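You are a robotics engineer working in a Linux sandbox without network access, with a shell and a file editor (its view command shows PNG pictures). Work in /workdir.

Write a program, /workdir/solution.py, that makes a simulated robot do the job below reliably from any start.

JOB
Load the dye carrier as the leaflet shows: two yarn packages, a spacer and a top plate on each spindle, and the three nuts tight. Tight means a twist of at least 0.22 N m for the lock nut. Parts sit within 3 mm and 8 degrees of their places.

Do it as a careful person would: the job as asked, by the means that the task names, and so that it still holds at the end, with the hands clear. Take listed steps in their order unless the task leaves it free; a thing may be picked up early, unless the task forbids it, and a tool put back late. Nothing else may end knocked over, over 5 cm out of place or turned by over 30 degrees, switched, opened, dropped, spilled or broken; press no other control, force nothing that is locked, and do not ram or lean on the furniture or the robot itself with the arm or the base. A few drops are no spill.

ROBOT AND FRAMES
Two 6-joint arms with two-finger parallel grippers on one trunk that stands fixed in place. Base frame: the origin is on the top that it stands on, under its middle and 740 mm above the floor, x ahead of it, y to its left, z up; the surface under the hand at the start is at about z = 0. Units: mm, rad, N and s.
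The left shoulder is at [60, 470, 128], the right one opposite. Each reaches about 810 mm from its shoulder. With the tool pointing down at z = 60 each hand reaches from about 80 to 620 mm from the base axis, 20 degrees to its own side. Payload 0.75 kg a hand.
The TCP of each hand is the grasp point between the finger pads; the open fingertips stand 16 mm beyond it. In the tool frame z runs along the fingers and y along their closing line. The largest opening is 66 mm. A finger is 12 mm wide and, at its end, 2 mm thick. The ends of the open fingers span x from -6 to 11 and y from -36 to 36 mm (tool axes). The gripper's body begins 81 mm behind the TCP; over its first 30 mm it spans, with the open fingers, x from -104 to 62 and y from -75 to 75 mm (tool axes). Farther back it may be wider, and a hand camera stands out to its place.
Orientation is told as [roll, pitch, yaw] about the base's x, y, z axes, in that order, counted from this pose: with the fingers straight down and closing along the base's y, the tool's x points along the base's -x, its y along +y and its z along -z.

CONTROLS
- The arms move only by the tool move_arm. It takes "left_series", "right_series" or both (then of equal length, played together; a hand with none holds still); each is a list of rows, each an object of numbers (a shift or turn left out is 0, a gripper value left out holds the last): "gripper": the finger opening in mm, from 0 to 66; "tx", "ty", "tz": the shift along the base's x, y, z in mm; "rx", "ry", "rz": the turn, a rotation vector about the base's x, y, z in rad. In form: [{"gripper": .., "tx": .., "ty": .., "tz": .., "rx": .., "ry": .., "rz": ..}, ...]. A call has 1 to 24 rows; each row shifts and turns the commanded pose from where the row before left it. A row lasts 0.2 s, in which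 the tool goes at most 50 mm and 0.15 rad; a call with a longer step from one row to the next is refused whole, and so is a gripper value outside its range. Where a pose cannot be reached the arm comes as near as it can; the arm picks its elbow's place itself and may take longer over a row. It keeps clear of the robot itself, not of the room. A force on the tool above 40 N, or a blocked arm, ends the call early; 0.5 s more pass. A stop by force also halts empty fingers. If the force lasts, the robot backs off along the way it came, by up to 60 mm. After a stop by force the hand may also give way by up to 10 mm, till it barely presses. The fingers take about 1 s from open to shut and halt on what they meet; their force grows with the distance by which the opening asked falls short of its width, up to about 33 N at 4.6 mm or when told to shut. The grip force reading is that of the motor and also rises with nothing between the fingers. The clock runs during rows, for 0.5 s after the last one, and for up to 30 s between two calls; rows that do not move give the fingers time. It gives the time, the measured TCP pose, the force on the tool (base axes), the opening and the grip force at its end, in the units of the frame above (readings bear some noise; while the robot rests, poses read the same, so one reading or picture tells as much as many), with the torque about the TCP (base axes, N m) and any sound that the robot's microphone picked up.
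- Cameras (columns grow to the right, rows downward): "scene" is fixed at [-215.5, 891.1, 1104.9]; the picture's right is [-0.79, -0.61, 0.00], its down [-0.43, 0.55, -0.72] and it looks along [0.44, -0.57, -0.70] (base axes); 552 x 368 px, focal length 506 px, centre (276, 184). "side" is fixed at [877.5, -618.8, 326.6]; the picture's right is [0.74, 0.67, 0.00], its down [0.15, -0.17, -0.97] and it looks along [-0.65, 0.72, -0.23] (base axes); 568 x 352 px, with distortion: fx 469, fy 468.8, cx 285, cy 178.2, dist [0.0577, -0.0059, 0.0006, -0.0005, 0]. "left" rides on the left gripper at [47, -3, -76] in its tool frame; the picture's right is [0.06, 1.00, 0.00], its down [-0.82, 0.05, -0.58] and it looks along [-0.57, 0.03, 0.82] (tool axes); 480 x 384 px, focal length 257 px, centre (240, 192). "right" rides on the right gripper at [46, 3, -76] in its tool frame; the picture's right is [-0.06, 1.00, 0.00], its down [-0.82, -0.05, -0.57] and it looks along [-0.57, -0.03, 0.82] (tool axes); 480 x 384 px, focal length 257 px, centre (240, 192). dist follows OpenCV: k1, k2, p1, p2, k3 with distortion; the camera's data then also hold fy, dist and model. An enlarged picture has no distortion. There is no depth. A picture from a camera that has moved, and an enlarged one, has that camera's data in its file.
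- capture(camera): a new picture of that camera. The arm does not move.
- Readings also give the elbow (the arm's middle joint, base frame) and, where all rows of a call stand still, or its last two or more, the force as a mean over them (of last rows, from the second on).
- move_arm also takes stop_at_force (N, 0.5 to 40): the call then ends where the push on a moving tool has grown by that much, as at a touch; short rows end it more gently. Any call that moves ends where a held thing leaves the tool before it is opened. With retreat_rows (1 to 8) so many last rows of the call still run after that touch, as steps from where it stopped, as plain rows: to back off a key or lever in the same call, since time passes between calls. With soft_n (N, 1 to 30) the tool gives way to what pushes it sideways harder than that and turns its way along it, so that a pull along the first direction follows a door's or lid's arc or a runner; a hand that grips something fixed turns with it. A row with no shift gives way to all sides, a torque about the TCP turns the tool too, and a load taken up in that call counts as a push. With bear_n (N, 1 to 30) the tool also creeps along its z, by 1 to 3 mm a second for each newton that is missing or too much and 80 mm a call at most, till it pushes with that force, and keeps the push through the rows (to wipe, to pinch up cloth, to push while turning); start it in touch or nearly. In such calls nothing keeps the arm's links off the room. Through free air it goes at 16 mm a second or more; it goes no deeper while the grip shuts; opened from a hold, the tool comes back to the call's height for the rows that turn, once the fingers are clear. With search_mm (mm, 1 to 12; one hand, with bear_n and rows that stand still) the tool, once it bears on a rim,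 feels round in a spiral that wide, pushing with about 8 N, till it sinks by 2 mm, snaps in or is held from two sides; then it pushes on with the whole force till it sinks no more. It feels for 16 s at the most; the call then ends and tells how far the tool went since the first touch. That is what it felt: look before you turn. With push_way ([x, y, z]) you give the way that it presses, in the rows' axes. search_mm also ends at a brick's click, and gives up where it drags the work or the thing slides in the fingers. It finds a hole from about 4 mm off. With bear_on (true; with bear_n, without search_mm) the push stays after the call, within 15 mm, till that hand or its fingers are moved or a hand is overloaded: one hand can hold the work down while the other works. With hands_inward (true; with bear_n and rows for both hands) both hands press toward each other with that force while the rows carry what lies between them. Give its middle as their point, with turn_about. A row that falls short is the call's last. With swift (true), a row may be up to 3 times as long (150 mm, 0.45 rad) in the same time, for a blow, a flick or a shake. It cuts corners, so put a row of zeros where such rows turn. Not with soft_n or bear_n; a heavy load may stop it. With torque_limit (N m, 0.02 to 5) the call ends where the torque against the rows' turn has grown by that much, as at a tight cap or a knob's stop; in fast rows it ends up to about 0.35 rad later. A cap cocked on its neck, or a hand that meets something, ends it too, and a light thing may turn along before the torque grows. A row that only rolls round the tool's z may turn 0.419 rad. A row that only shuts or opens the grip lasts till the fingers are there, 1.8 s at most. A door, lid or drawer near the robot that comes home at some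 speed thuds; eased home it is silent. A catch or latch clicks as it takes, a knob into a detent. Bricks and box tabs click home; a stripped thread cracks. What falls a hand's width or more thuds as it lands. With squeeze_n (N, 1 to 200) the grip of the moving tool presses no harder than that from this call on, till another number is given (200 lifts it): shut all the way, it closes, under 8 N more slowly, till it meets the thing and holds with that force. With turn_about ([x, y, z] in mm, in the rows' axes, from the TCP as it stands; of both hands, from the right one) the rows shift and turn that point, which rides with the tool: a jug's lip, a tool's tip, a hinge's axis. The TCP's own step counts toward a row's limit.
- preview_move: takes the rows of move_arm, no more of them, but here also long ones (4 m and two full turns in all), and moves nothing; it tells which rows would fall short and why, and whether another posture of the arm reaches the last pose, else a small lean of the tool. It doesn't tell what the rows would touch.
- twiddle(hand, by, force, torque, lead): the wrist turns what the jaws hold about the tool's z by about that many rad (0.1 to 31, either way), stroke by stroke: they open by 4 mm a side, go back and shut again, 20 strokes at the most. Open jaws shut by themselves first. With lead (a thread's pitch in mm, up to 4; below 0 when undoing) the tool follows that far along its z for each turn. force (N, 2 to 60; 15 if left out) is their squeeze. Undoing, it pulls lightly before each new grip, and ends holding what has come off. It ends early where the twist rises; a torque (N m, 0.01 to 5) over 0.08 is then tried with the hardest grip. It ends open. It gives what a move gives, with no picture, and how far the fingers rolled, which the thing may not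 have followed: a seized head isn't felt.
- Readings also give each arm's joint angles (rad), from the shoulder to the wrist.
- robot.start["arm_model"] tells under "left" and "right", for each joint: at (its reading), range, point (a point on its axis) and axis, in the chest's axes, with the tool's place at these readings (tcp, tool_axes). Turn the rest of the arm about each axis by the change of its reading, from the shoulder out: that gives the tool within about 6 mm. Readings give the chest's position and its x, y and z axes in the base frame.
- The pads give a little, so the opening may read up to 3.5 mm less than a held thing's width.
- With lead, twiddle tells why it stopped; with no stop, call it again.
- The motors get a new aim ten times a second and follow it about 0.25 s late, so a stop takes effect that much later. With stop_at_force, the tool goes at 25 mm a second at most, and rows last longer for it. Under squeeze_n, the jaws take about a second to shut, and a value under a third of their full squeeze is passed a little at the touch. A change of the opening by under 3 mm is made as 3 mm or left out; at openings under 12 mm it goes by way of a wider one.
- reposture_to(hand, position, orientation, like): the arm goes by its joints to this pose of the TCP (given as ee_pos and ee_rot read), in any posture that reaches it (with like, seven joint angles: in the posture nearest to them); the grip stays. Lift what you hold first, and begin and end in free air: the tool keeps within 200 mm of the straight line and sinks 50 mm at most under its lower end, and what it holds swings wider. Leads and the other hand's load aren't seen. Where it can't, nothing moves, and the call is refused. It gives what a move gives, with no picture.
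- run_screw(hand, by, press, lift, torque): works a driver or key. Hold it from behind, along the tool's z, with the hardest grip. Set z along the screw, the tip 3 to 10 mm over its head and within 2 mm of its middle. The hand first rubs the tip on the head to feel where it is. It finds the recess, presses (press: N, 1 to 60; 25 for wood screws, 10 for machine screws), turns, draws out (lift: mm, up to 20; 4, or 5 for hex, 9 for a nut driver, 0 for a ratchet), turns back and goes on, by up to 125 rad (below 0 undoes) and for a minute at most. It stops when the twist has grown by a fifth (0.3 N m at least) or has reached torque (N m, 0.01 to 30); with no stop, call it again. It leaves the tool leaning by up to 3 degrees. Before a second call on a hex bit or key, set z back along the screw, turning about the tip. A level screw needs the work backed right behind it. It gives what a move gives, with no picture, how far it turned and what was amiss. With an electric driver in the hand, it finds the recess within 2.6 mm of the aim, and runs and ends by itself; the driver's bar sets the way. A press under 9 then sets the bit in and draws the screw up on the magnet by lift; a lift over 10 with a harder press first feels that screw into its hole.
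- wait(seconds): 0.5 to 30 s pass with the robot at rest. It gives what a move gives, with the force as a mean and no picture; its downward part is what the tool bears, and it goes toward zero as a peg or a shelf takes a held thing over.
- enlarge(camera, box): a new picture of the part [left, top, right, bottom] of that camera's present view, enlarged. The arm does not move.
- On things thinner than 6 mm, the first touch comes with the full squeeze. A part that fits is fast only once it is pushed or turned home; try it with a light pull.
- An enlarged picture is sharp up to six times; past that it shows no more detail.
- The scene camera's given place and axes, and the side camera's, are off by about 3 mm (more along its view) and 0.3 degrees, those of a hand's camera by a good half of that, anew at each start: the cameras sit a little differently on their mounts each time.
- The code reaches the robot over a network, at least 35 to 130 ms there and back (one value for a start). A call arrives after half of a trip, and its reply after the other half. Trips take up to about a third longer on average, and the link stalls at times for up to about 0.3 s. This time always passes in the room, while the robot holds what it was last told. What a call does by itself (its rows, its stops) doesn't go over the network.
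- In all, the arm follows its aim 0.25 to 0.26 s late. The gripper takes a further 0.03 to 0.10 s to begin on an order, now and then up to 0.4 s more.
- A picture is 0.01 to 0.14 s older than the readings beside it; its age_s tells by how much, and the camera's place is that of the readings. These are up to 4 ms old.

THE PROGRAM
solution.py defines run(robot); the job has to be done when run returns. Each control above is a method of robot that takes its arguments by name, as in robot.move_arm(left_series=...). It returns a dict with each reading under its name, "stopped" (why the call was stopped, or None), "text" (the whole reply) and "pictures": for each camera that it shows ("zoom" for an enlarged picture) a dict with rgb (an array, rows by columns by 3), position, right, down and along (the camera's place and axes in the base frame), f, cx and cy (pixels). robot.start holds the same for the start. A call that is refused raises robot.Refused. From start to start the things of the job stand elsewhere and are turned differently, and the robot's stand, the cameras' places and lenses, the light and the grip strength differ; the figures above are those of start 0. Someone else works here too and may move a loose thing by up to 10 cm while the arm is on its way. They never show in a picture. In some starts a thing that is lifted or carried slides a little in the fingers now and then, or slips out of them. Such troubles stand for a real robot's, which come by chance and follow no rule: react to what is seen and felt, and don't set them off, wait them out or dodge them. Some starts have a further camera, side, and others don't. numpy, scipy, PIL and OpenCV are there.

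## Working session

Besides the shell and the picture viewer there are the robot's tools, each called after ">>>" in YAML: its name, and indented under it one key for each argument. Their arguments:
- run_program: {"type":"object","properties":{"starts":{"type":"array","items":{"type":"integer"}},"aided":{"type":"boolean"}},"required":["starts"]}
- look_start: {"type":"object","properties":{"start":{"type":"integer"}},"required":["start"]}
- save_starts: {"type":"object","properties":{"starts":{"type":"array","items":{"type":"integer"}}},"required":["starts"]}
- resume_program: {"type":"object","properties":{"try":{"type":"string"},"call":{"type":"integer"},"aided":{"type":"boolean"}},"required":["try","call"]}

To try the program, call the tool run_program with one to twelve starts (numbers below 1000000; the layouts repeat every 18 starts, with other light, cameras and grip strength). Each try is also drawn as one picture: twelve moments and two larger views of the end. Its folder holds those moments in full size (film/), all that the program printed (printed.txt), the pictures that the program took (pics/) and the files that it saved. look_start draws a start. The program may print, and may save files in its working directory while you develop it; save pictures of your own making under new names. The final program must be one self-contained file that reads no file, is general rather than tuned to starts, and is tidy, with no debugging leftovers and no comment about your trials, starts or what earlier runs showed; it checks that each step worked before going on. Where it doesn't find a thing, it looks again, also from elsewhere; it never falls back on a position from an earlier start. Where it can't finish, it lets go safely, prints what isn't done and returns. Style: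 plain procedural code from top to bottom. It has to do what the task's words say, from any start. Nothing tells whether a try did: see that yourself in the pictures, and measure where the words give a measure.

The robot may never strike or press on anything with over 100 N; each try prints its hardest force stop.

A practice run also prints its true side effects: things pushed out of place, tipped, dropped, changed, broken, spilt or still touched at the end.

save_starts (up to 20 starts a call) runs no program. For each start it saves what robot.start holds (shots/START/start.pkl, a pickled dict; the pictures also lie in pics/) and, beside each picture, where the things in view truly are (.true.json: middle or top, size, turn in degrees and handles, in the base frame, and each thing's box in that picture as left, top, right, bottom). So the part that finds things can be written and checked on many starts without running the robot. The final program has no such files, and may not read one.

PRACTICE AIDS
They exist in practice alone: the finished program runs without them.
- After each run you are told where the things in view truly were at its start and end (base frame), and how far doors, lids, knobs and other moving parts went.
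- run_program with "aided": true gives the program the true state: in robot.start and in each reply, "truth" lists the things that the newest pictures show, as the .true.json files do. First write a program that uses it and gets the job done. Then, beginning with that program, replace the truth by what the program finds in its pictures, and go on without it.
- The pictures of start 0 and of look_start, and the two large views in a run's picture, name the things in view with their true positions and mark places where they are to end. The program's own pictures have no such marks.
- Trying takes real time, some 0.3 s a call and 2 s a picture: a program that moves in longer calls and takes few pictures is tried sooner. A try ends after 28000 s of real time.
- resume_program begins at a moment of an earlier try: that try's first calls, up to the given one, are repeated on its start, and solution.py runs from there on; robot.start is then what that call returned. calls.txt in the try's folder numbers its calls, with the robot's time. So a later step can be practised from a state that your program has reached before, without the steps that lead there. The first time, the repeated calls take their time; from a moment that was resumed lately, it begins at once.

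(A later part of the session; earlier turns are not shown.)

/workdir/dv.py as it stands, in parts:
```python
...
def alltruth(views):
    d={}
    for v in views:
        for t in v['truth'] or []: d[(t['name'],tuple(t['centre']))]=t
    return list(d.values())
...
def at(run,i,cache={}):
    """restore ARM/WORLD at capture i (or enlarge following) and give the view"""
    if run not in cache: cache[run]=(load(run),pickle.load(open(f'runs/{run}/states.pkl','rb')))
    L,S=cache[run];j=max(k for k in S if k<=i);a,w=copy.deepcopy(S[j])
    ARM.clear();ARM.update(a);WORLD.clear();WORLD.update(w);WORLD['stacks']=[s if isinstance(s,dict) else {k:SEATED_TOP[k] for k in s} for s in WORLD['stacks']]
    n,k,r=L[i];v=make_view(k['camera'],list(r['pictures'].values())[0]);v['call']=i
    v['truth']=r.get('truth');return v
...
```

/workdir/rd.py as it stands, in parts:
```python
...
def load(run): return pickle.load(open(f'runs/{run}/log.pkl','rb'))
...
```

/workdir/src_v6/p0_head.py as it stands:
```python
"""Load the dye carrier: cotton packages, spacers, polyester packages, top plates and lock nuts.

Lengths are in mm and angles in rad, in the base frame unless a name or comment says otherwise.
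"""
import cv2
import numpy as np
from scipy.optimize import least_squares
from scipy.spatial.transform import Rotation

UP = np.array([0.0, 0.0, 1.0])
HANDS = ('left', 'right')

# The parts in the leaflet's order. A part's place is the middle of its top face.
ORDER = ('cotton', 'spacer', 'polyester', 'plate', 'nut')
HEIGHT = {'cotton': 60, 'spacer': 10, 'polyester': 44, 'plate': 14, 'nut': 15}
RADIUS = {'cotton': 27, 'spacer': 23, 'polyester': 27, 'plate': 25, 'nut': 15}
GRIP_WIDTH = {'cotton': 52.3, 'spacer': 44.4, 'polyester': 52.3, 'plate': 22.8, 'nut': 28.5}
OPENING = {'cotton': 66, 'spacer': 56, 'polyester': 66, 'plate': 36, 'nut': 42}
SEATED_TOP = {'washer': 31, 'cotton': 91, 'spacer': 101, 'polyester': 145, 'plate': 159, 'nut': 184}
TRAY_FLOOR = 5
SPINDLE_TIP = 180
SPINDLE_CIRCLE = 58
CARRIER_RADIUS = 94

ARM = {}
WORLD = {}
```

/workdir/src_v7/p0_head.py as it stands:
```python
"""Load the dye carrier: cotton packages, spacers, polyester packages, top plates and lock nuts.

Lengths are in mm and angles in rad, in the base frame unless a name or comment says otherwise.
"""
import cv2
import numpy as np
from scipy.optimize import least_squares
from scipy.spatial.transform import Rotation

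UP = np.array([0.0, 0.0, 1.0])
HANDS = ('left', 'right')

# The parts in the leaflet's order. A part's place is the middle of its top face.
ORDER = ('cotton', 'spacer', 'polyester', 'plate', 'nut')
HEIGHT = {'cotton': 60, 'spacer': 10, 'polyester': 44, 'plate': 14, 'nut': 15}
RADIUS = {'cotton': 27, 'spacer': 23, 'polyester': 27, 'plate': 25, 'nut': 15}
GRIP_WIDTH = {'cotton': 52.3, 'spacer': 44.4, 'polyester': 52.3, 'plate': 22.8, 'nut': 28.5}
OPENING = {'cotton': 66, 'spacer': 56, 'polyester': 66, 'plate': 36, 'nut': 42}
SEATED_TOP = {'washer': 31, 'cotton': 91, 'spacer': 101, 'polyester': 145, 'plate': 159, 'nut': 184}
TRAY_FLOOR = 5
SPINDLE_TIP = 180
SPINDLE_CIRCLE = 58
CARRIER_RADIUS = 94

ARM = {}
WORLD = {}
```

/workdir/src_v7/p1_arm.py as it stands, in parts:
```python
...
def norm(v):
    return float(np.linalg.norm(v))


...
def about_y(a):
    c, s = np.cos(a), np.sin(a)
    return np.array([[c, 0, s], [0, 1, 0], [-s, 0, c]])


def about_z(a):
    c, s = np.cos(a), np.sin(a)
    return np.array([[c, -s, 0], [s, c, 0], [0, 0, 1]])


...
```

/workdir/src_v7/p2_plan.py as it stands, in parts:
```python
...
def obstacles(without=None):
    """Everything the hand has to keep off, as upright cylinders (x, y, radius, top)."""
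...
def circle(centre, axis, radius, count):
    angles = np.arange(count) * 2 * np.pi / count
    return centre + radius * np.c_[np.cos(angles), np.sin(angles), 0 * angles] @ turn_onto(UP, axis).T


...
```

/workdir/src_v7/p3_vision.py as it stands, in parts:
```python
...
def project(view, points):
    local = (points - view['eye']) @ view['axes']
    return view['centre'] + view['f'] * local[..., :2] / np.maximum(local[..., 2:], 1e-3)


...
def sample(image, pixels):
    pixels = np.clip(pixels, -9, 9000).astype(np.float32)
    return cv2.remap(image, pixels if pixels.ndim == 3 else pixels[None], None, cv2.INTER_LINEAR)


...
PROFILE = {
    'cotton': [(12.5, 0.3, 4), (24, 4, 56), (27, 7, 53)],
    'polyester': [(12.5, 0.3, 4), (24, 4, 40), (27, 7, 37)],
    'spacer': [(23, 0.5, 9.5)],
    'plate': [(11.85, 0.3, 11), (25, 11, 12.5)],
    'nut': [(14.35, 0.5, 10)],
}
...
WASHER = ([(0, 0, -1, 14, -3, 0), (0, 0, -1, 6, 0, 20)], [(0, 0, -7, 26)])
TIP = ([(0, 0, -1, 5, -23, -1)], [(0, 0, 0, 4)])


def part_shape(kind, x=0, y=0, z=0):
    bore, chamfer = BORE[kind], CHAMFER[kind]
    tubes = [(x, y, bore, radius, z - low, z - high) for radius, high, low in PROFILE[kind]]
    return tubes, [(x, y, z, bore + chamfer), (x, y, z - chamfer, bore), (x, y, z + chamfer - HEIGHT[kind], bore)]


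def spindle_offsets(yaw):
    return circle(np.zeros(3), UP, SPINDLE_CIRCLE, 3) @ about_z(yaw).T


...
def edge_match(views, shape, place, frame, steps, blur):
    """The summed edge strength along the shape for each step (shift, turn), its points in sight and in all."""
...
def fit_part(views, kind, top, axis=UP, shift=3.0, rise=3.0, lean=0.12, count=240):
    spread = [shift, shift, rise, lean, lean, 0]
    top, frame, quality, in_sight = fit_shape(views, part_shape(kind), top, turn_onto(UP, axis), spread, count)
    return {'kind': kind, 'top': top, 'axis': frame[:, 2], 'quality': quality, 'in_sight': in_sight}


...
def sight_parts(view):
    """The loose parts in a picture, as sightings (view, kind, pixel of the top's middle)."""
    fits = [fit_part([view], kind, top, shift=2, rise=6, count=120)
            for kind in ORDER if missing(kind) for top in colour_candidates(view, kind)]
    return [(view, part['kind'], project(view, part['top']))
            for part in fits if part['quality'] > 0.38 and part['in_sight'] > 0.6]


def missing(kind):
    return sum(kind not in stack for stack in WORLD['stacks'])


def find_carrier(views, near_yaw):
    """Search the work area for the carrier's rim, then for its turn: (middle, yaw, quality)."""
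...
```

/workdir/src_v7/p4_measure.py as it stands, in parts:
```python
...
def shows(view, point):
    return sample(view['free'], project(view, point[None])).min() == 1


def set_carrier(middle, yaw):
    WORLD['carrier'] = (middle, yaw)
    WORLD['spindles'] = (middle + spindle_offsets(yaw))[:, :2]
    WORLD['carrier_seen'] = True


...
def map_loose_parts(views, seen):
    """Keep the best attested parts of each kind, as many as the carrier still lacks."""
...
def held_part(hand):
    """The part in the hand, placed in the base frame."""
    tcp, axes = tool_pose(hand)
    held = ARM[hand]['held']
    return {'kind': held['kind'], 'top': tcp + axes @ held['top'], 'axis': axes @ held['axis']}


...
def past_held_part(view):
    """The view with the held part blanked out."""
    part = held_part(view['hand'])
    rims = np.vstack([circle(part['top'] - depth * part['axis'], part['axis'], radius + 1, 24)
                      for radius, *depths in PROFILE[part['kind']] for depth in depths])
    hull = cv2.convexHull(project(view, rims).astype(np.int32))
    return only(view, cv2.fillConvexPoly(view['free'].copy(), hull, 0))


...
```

```bash
cd /workdir; export PYTHONPATH=$PYTHONPATH:/workdir OMP_NUM_THREADS=1 OPENBLAS_NUM_THREADS=1
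python3 - <<'E'
import re
def sub(f,a,b,n=1):
    s=open(f).read();assert s.count(a)>=1,(f,a);open(f,'w').write(s.replace(a,b,n))
sub('src/p3_vision.py',"    'nut': [(14.35, 0.5, 10)],","    'nut': [(14.35, 0.5, 10), (9.5, 10, 14.7)],")
sub('src/p3_vision.py',"TIP = ([(0, 0, -1, 5, -23, -1)], [(0, 0, 0, 4)])\n","TIP = ([(0, 0, -1, 5, -23, -1)], [(0, 0, 0, 4)])\nUPTURNED_NECK = ([], [(0, 0, 4.2, 9.5)])\n")
sub('src/p3_vision.py','''def spindle_offsets(yaw):''','''def rim_points(part, margin=0):
    return np.vstack([circle(part['top'] - depth * part['axis'], part['axis'], radius + margin, 24)
                      for radius, *depths in PROFILE[part['kind']] for depth in depths])


def spindle_offsets(yaw):''')
sub('src/p4_measure.py','''    part = held_part(view['hand'])
    rims = np.vstack([circle(part['top'] - depth * part['axis'], part['axis'], radius + 1, 24)
                      for radius, *depths in PROFILE[part['kind']] for depth in depths])
    hull = cv2.convexHull(project(view, rims).astype(np.int32))
''','''    hull = cv2.convexHull(project(view, rim_points(held_part(view['hand']), 1)).astype(np.int32))
''')
sub('src/p3_vision.py','''def missing(kind):''','''def bright_spots(views, kind):
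    """Places clear of all known things where something of a part's size and colour stands out."""
    cell, radius = 3, RADIUS[kind]
    grid = np.stack(np.broadcast_arrays(np.arange(20.0, 600, cell)[:, None], np.arange(-620, 620, cell), radius), -1)
    total = looks = 0
    for view in views:
        image = view['rgb'].min(axis=2) if kind == 'polyester' else view['rgb'][..., 0] - view['rgb'][..., 2]
        pixels = project(view, grid)
        looks += sample(view['free'], pixels)
        total += sample(view['free'] * np.maximum(image, 0), pixels)
    near, round_about = (cv2.GaussianBlur(total, (0, 0), size) / (cv2.GaussianBlur(looks, (0, 0), size) + 0.01)
                         for size in (0.4 * radius / cell, 1.2 * radius / cell))
    contrast = (near - round_about) * (looks > 0.9)
    for x, y, size, _ in obstacles():
        contrast[np.hypot(grid[..., 0] - x, grid[..., 1] - y) < size + 0.4 * radius] = 0
    spots = []
    while contrast.max() > 8 and len(spots) < 10:
        i, j = np.unravel_index(contrast.argmax(), contrast.shape)
        spots.append(grid[i, j])
        cv2.circle(contrast, (int(j), int(i)), int(1.5 * radius / cell), 0, -1)
    return spots


def fit_toppled_part(views, kind, spot):
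    """Try every way in which a part can lie near the spot, and refine the best of them."""
    shifts = RADIUS[kind] * np.linspace(-0.5, 0.5, 9)
    steps = np.array([(x, y, z, 0, 0, 0) for x in shifts for y in shifts for z in (0, TRAY_FLOOR)])
    guesses = []
    for lean in np.radians(TOPPLED_LEANS[kind]):
        for heading in np.radians(np.arange(0, 360 if lean < np.pi else 1, 12)):
            frame = about_z(heading) @ about_y(lean)
            top = np.r_[spot[:2], 0] + HEIGHT[kind] / 2 * frame[:, 2]
            top[2] -= rim_points({'kind': kind, 'top': top, 'axis': frame[:, 2]})[:, 2].min()
            score, in_sight, _ = edge_match(views, part_shape(kind), top, frame, steps, 2.0)
            guesses.append((score.max() / max(in_sight, 1), top + steps[score.argmax(), :3], frame[:, 2]))
    best = sorted(guesses, key=lambda guess: -guess[0])[:5]
    return max((fit_part(views, kind, top, axis, 2, 2, 0.12) for _, top, axis in best), key=lambda fit: fit['quality'])


def missing(kind):''')
sub('src/p0_head.py',"TRAY_FLOOR = 5\n","TOPPLED_LEANS = {'cotton': (90,), 'polyester': (90,), 'nut': (50, 90, 180)}\nTRAY_FLOOR = 5\n")
E
cat > t_ly4.py <<'E'
from dv import *
import dv
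for run in sys.argv[1:]:
    L=load(run);S=pickle.load(open(f'runs/{run}/states.pkl','rb'))
    idx=[i for i in S if L[i][1]['camera'] in HANDS][-12:]
    V=[at(run,i) for i in idx];T=alltruth(V);print(run)
    WORLD['clutter']=[c for c in WORLD['clutter'] if c[2]==15]
    set_carrier(*find_carrier(V,WORLD['carrier'][1])[:2])
    map_loose_parts(V,[sight_parts(v) for v in V])
    def near(p):
        c=p['top']-HEIGHT[p['kind']]/2*p['axis'];t=min(T,key=lambda t:norm(c-t['centre']))
        return p['kind'],c,'lean',round(np.degrees(np.arccos(p['axis'][2]))),'head',round(np.degrees(np.arctan2(*p['axis'][1::-1]))),round(p['quality'],2),round(p['in_sight'],2),'|',t['name'],t['tilt'],t['yaw'],round(norm(c-t['centre']),1)
    for p in WORLD['loose']: print('  loose',*near(p))
    for kind in TOPPLED_LEANS:
        t0=time.time()
        for s in bright_spots(V,kind):
            W=[v for v in V if shows(v,s)]
            if W: print('   ',s,len(W),*near(fit_toppled_part(W,kind,s)))
        print('  time',time.time()-t0)
E
(python3 t_ly4.py 029_start6007 > o1.txt 2>&1 & python3 t_ly4.py 029_start118 029_start10006 > o2.txt 2>&1; wait); cat o1.txt o2.txt
```

```text
029_start6007
  loose cotton [468.09 141.38  31.03] lean 0 head 155 0.61 0.71 | cotton package 180 -109.0 2.7
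  loose spacer [ 333.55 -129.66   10.08] lean 0 head 125 0.65 1.0 | spacer 0 -90.0 2.0
  loose spacer [ 332.89 -209.84   10.48] lean 0 head -10 0.65 1.0 | spacer 0 -90.0 1.7
  loose spacer [ 332.35 -289.83   10.6 ] lean 0 head 85 0.61 0.95 | spacer 0 -90.0 2.1
  loose polyester [381.96 257.36  28.12] lean 0 head 137 0.62 1.0 | polyester package 0 -24.0 3.3
  loose polyester [266.93 486.64  23.05] lean 0 head -43 0.6 0.91 | polyester package 180 89.0 3.3
  loose plate [ 401.21 -238.57   19.64] lean 17 head -120 0.62 0.96 | top plate 18 -61.0 1.8
  loose plate [430.89 -74.29  13.37] lean 18 head 87 0.59 0.99 | top plate 19 170.0 2.4
  loose plate [ 416.15 -209.41   12.17] lean 0 head 38 0.39 1.0 | top plate 0 -91.0 2.4
  loose nut [245.18 -97.33  16.6 ] lean 19 head -84 0.59 0.96 | lock nut 21 10.0 2.5
  loose nut [ 150.76 -122.19    3.91] lean 0 head -112 0.56 1.0 | lock nut 180 -96.0 5.1
  loose nut [292.2  -97.77  12.6 ] lean 0 head -99 0.41 0.95 | lock nut 45 81.0 4.8
    [302. 352.  27.] 6 cotton [304.42 355.02  33.6 ] lean 90 head -120 0.53 1.0 | cotton package 90 -31.0 3.2
    [242.  91.  27.] 6 cotton [238.49  97.53  27.36] lean 85 head -178 0.4 0.85 | cotton package 90 -82.0 1.6
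    [ 167. -143.   27.] 3 cotton [ 177.02 -121.     22.79] lean 104 head 0 0.17 0.92 | lock nut 180 -96.0 29.3
    [482. 106.  27.] 4 cotton [473.13 116.52   5.7 ] lean 76 head 16 0.2 0.7 | cotton package 180 -109.0 33.4
    [ 443. -584.   27.] 1 cotton [ 423.7  -594.13   38.52] lean 113 head 84 0.17 1.0 | spacer 0 -90.0 317.4
    [536. 283.  27.] 3 cotton [529.93 283.16  44.75] lean 107 head -79 0.29 0.93 | polyester package 0 -24.0 149.7
    [545. 331.  27.] 3 cotton [549.4  325.    30.96] lean 79 head -82 0.26 0.98 | polyester package 0 -24.0 179.6
    [ 281. -572.   27.] 2 cotton [ 268.73 -584.6    36.18] lean 101 head -12 0.14 0.29 | spacer 0 -90.0 301.9
    [ 335. -620.   27.] 1 cotton [ 330.33 -618.48   33.94] lean 94 head 156 0.22 0.59 | spacer 0 -90.0 328.4
    [ 203. -575.   27.] 1 cotton [ 219.57 -595.75   31.94] lean 81 head -72 0.13 0.88 | spacer 0 -90.0 326.3
  time 17.122310400009155
    [284. 148.  27.] 4 polyester [281.2  147.83  28.08] lean 90 head -60 0.48 0.9 | polyester package 90 -153.0 2.3
    [311. 358.  27.] 6 polyester [300.44 348.4   31.94] lean 97 head -120 0.29 1.0 | cotton package 90 -31.0 8.6
    [ 338. -560.   27.] 2 polyester [ 355.17 -561.5    30.77] lean 109 head 48 0.14 0.93 | spacer 0 -90.0 272.1
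    [ 449. -524.   27.] 2 polyester [ 434.56 -533.53   24.41] lean 96 head 144 0.2 0.91 | spacer 0 -90.0 263.0
    [ 278. -359.   27.] 6 polyester [ 273.79 -353.6    12.8 ] lean 107 head 107 0.13 1.0 | spacer 0 -90.0 86.9
    [176. 391.  27.] 4 polyester [182.65 381.72  27.62] lean 86 head 167 0.16 1.0 | cotton package 90 -31.0 127.5
    [ 185. -164.   27.] 3 polyester [ 185.74 -179.97   21.35] lean 93 head 0 0.22 1.0 | lock nut 180 -96.0 65.9
    [ 416. -581.   27.] 1 polyester [ 424.48 -586.32   36.92] lean 108 head 85 0.2 1.0 | spacer 0 -90.0 310.0
    [194. 439.  27.] 4 polyester [186.13 421.77  23.99] lean 114 head -20 0.13 1.0 | polyester package 180 89.0 105.7
    [ 476. -329.   27.] 4 polyester [ 474.16 -304.06   27.87] lean 116 head -176 0.19 0.89 | top plate 18 -61.0 96.9
  time 20.7740797996521
    [293. 340.  15.] 6 nut [292.45 337.67  24.15] lean 87 head 72 0.21 1.0 | cotton package 90 -31.0 23.2
    [485. 112.  15.] 4 nut [487.38 119.96  10.43] lean 16 head -125 0.25 0.8 | cotton package 180 -109.0 32.9
    [581. 148.  15.] 1 nut [580.95 157.25  18.79] lean 57 head -177 0.49 1.0 | cotton package 180 -109.0 114.0
    [314. 376.  15.] 6 nut [318.49 390.05  17.6 ] lean 80 head 72 0.14 1.0 | cotton package 90 -31.0 40.5
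    [260.  91.  15.] 6 nut [269.37  84.68  16.67] lean 99 head -13 0.27 0.97 | cotton package 90 -82.0 34.0
    [539. 151.  15.] 1 nut [534.69 147.63  13.04] lean 51 head 59 0.45 1.0 | cotton package 180 -109.0 68.4
    [314. 346.  15.] 6 nut [320.81 334.93  17.9 ] lean 88 head 144 0.22 1.0 | cotton package 90 -31.0 27.4
    [293. 367.  15.] 6 nut [285.74 374.43  23.31] lean 96 head -25 0.18 1.0 | cotton package 90 -31.0 30.7
    [554. 328.  15.] 3 nut [544.02 327.2   26.81] lean 77 head 132 0.25 1.0 | polyester package 0 -24.0 175.6
    [221.  82.  15.] 6 nut [208.59  85.79  20.65] lean 100 head -180 0.17 0.95 | cotton package 90 -82.0 32.7
  time 21.41870927810669
029_start118
  loose cotton [339.97 257.39  35.21] lean 0 head 139 0.56 0.96 | cotton package 0 -113.0 12.8
  loose spacer [ 337.04 -214.79   11.2 ] lean 0 head -41 0.66 1.0 | spacer 0 -90.0 5.8
  loose spacer [ 335.11 -294.7    11.49] lean 0 head 103 0.64 0.99 | spacer 0 -90.0 5.1
  loose spacer [ 339.09 -134.7    10.82] lean 0 head 87 0.68 1.0 | spacer 0 -90.0 7.0
  loose polyester [436.44 243.84  26.99] lean 0 head 161 0.59 1.0 | polyester package 0 104.0 13.0
  loose polyester [313.34 324.74  27.42] lean 0 head -118 0.57 1.0 | polyester package 0 -55.0 13.7
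  loose polyester [263.92 157.66  27.45] lean 29 head -92 0.57 0.85 | polyester package 29 155.0 10.2
  loose plate [ 395.8  -142.06   16.75] lean 9 head -175 0.59 1.0 | top plate 10 180.0 7.0
  loose plate [ 410.47 -103.88   16.18] lean 10 head -89 0.56 0.91 | top plate 11 -81.0 8.0
  loose plate [ 336.91 -214.47   13.97] lean 0 head -40 0.38 1.0 | spacer 0 -90.0 6.6
  loose nut [ 292.01 -130.51   13.23] lean 0 head -113 0.62 1.0 | lock nut 0 98.0 6.1
  loose nut [ 235.36 -134.36   13.71] lean 0 head 124 0.61 1.0 | lock nut 0 97.0 5.0
  loose nut [ 287.56 -216.39   14.03] lean 0 head 42 0.59 1.0 | lock nut 0 52.0 4.4
    [464. 115.  27.] 4 cotton [457.34 130.11  26.96] lean 81 head -83 0.34 0.7 | cotton package 90 -166.0 13.0
    [155. 298.  27.] 5 cotton [158.64 303.98  28.04] lean 90 head 24 0.41 0.81 | cotton package 90 -64.0 12.7
    [455. 154.  27.] 3 cotton [458.18 132.8   30.26] lean 96 head -168 0.24 0.83 | cotton package 90 -166.0 12.8
    [188. 319.  27.] 4 cotton [160.93 302.79  22.41] lean 81 head 120 0.24 0.92 | cotton package 90 -64.0 15.8
    [545. 310.  27.] 3 cotton [559.35 299.82  35.49] lean 94 head -108 0.27 0.89 | polyester package 0 104.0 143.5
    [554. 358.  27.] 3 cotton [554.97 351.61  39.46] lean 102 head 94 0.25 1.0 | polyester package 0 104.0 165.4
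    [ 404. -587.   27.] 1 cotton [ 419.75 -575.42   32.51] lean 102 head 133 0.14 1.0 | spacer 0 -90.0 298.9
    [ 347. -584.   27.] 2 cotton [ 359.63 -575.84   41.83] lean 109 head 72 0.19 0.83 | spacer 0 -90.0 288.7
    [ 104. -578.   27.] 1 cotton [ 129.76 -576.62   31.41] lean 103 head 134 0.35 0.67 | spacer 0 -90.0 352.6
  time 13.519962310791016
    [ 407. -209.   27.] 3 polyester [ 407.38 -203.52   21.5 ] lean 88 head 24 0.18 1.0 | top plate 12 -90.0 10.5
    [ 452. -524.   27.] 2 polyester [ 439.07 -527.04   41.28] lean 109 head 169 0.18 0.81 | spacer 0 -90.0 261.2
    [ 281. -362.   27.] 6 polyester [ 273.23 -354.07   16.86] lean 118 head 90 0.13 1.0 | spacer 0 -90.0 88.6
    [ 335. -563.   27.] 2 polyester [ 323.88 -540.58   22.93] lean 97 head 24 0.14 0.93 | spacer 0 -90.0 251.1
    [ 476. -344.   27.] 5 polyester [ 477.77 -311.83   26.88] lean 117 head -173 0.17 0.81 | top plate 12 -90.0 137.8
    [ 431. -560.   27.] 1 polyester [ 432.37 -542.54   30.06] lean 100 head 170 0.1 1.0 | spacer 0 -90.0 271.8
    [ 188. -161.   27.] 3 polyester [ 190.   -137.76   25.2 ] lean 94 head -13 0.19 1.0 | lock nut 0 97.0 43.2
    [ 296. -569.   27.] 2 polyester [ 283.63 -562.35   26.47] lean 87 head -72 0.08 0.79 | spacer 0 -90.0 277.5
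    [599. 277.  27.] 2 polyester [580.98 285.05  19.22] lean 87 head -108 0.32 0.99 | polyester package 0 104.0 160.1
    [ 149. -545.   27.] 1 polyester [ 146.92 -544.68   38.06] lean 111 head 121 0.25 1.0 | spacer 0 -90.0 317.2
  time 13.704644680023193
    [458. 151.  15.] 3 nut [453.59 152.1   25.92] lean 90 head 108 0.29 1.0 | cotton package 90 -166.0 15.6
    [176. 316.  15.] 4 nut [177.49 314.81  26.44] lean 85 head 12 0.27 1.0 | cotton package 90 -64.0 33.0
    [470. 112.  15.] 4 nut [460.64 103.85  21.26] lean 65 head 112 0.19 0.87 | cotton package 90 -166.0 37.2
    [449. 115.  15.] 5 nut [437.3  117.57  13.79] lean 79 head 13 0.2 0.88 | cotton package 90 -166.0 26.2
    [149. 286.  15.] 4 nut [155.64 282.29  18.34] lean 103 head -61 0.19 1.0 | cotton package 90 -64.0 26.1
    [170. 292.  15.] 5 nut [171.98 283.38  18.53] lean 83 head 120 0.17 0.9 | cotton package 90 -64.0 34.8
    [341. 223.  15.] 4 nut [330.49 231.55  17.95] lean 81 head 72 0.22 1.0 | cotton package 0 -113.0 35.0
    [137. 307.  15.] 5 nut [141.12 318.08  19.68] lean 85 head 109 0.2 0.96 | cotton package 90 -64.0 15.8
    [566. 358.  15.] 3 nut [554.96 355.26  25.92] lean 77 head 132 0.23 1.0 | polyester package 0 104.0 167.2
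    [557. 304.  15.] 3 nut [556.84 303.01  19.1 ] lean 93 head 144 0.22 1.0 | polyester package 0 104.0 142.3
  time 16.161460638046265
029_start10006
  loose cotton [359.92 308.23  38.5 ] lean 22 head -52 0.63 1.0 | cotton package 22 -111.0 5.9
  loose cotton [341.32 172.64  35.13] lean 0 head 95 0.61 1.0 | cotton package 0 -87.0 4.0
  loose spacer [ 234.56 -342.28   11.  ] lean 0 head 41 0.56 0.99 | spacer 0 -90.0 3.3
  loose spacer [ 280.6  -256.22   10.46] lean 0 head -30 0.55 0.98 | spacer 0 -92.0 2.9
  loose spacer [ 283.93 -175.61   10.83] lean 0 head 60 0.47 0.92 | spacer 0 -92.0 3.6
  loose polyester [302.24 302.27  28.06] lean 0 head -8 0.64 1.0 | polyester package 0 -17.0 5.1
  loose polyester [380.57 235.34  27.39] lean 0 head 128 0.64 0.92 | polyester package 0 -169.0 5.0
  loose plate [ 359.69 -338.83   13.74] lean 0 head -145 0.64 1.0 | top plate 0 -95.0 4.0
  loose plate [ 330.58 -142.89   17.13] lean 10 head -92 0.6 1.0 | top plate 12 145.0 3.2
  loose plate [ 365.27 -178.96   12.79] lean 0 head 68 0.53 1.0 | top plate 0 -92.0 3.2
  loose nut [ 220.37 -146.47   13.67] lean 0 head -48 0.57 0.92 | lock nut 2 111.0 2.6
  loose nut [ 253.11 -195.96   15.5 ] lean 0 head -110 0.51 0.92 | lock nut 13 86.0 2.5
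  loose nut [ 392.33 -194.91   15.13] lean 0 head -30 0.51 1.0 | lock nut 12 -30.0 3.3
    [173. 100.  27.] 5 cotton [162.91  87.23  26.77] lean 90 head 60 0.44 0.86 | cotton package 90 150.0 2.5
    [152.  67.  27.] 3 cotton [163.17  87.26  27.12] lean 90 head 60 0.42 0.94 | cotton package 90 150.0 2.4
    [ 269. -620.   27.] 1 cotton [ 272.82 -609.72   31.77] lean 90 head -108 0.14 0.31 | spacer 0 -90.0 268.6
    [473. 238.  27.] 4 cotton [473.5  245.83  36.72] lean 111 head -166 0.23 1.0 | polyester package 0 -169.0 92.2
    [563. 325.  27.] 3 cotton [551.1  332.59  31.7 ] lean 97 head -108 0.16 1.0 | cotton package 22 -111.0 189.4
    [482. 283.  27.] 4 cotton [473.67 274.09  38.27] lean 106 head 165 0.25 0.96 | polyester package 0 -169.0 101.0
    [599. 217.  27.] 2 cotton [581.69 215.05  28.82] lean 113 head -179 0.34 0.93 | polyester package 0 -169.0 199.3
    [341. 133.  27.] 3 cotton [338.47 142.35  -5.83] lean 28 head 67 0.25 1.0 | cotton package 0 -87.0 49.0
    [ 230. -617.   27.] 1 cotton [ 235.38 -603.46   32.84] lean 89 head -72 0.1 0.85 | spacer 0 -90.0 259.5
    [ 371. -620.   27.] 1 cotton [ 378.71 -605.3    31.65] lean 101 head 157 0.13 1.0 | top plate 0 -95.0 264.8
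  time 13.789117097854614
    [197. 169.  27.] 3 polyester [192.06 178.11  33.09] lean 90 head -108 0.45 1.0 | polyester package 90 167.0 3.1
    [ 281. -620.   27.] 1 polyester [ 265.77 -606.3    34.99] lean 111 head -14 0.36 0.18 | spacer 0 -90.0 264.5
    [ 233. -401.   27.] 6 polyester [ 227.01 -394.27   26.58] lean 112 head 91 0.12 0.86 | spacer 0 -90.0 52.3
    [ 371. -620.   27.] 1 polyester [ 371.95 -605.21   34.41] lean 110 head 132 0.09 1.0 | top plate 0 -95.0 264.5
    [ 191. -401.   27.] 4 polyester [ 189.1  -394.31   25.06] lean 98 head 71 0.15 1.0 | spacer 0 -90.0 67.7
    [ 404. -557.   27.] 2 polyester [ 387.82 -537.82   31.19] lean 103 head 121 0.18 0.92 | top plate 0 -95.0 199.0
    [131. 355.  27.] 4 polyester [132.9  341.36  24.6 ] lean 115 head 6 0.18 0.86 | polyester package 90 167.0 176.4
    [182. 403.  27.] 4 polyester [194.91 393.43  26.72] lean 107 head -85 0.12 1.0 | polyester package 0 -17.0 145.8
    [ 242. -617.   27.] 1 polyester [ 232.46 -601.46   26.23] lean 90 head -72 0.09 0.93 | spacer 0 -90.0 257.0
    [ 206. -530.   27.] 2 polyester [ 205.94 -511.11   20.19] lean 92 head 0 0.11 0.87 | spacer 0 -90.0 168.6
  time 11.431065320968628
    [176. 103.  15.] 5 nut [173.87 106.81  23.34] lean 89 head -120 0.27 0.92 | cotton package 90 150.0 24.2
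    [344. 139.  15.] 3 nut [342.26 144.31   5.79] lean 104 head -94 0.32 1.0 | cotton package 0 -87.0 38.2
    [149.  70.  15.] 3 nut [145.58  66.94   9.27] lean 44 head 18 0.17 1.0 | cotton package 90 150.0 31.3
    [572. 325.  15.] 3 nut [578.81 327.1   19.9 ] lean 69 head -2 0.26 1.0 | cotton package 22 -111.0 216.8
    [170.  73.  15.] 3 nut [181.69  74.09  15.78] lean 116 head -49 0.26 1.0 | cotton package 90 150.0 23.6
    [554. 394.  15.] 4 nut [550.72 391.1   23.35] lean 91 head 180 0.14 0.97 | cotton package 22 -111.0 206.6
    [482. 232.  15.] 4 nut [476.37 227.25  25.65] lean 55 head 156 0.15 1.0 | polyester package 0 -169.0 93.5
    [581. 268.  15.] 2 nut [587.29 265.39   8.09] lean 52 head 0 0.31 1.0 | polyester package 0 -169.0 208.0
    [566. 214.  15.] 3 nut [563.19 219.07   9.23] lean 59 head -13 0.29 0.98 | polyester package 0 -169.0 181.5
    [491. 283.  15.] 3 nut [484.83 283.11  24.42] lean 78 head 132 0.23 1.0 | polyester package 0 -169.0 114.4
  time 13.37748408317566
```

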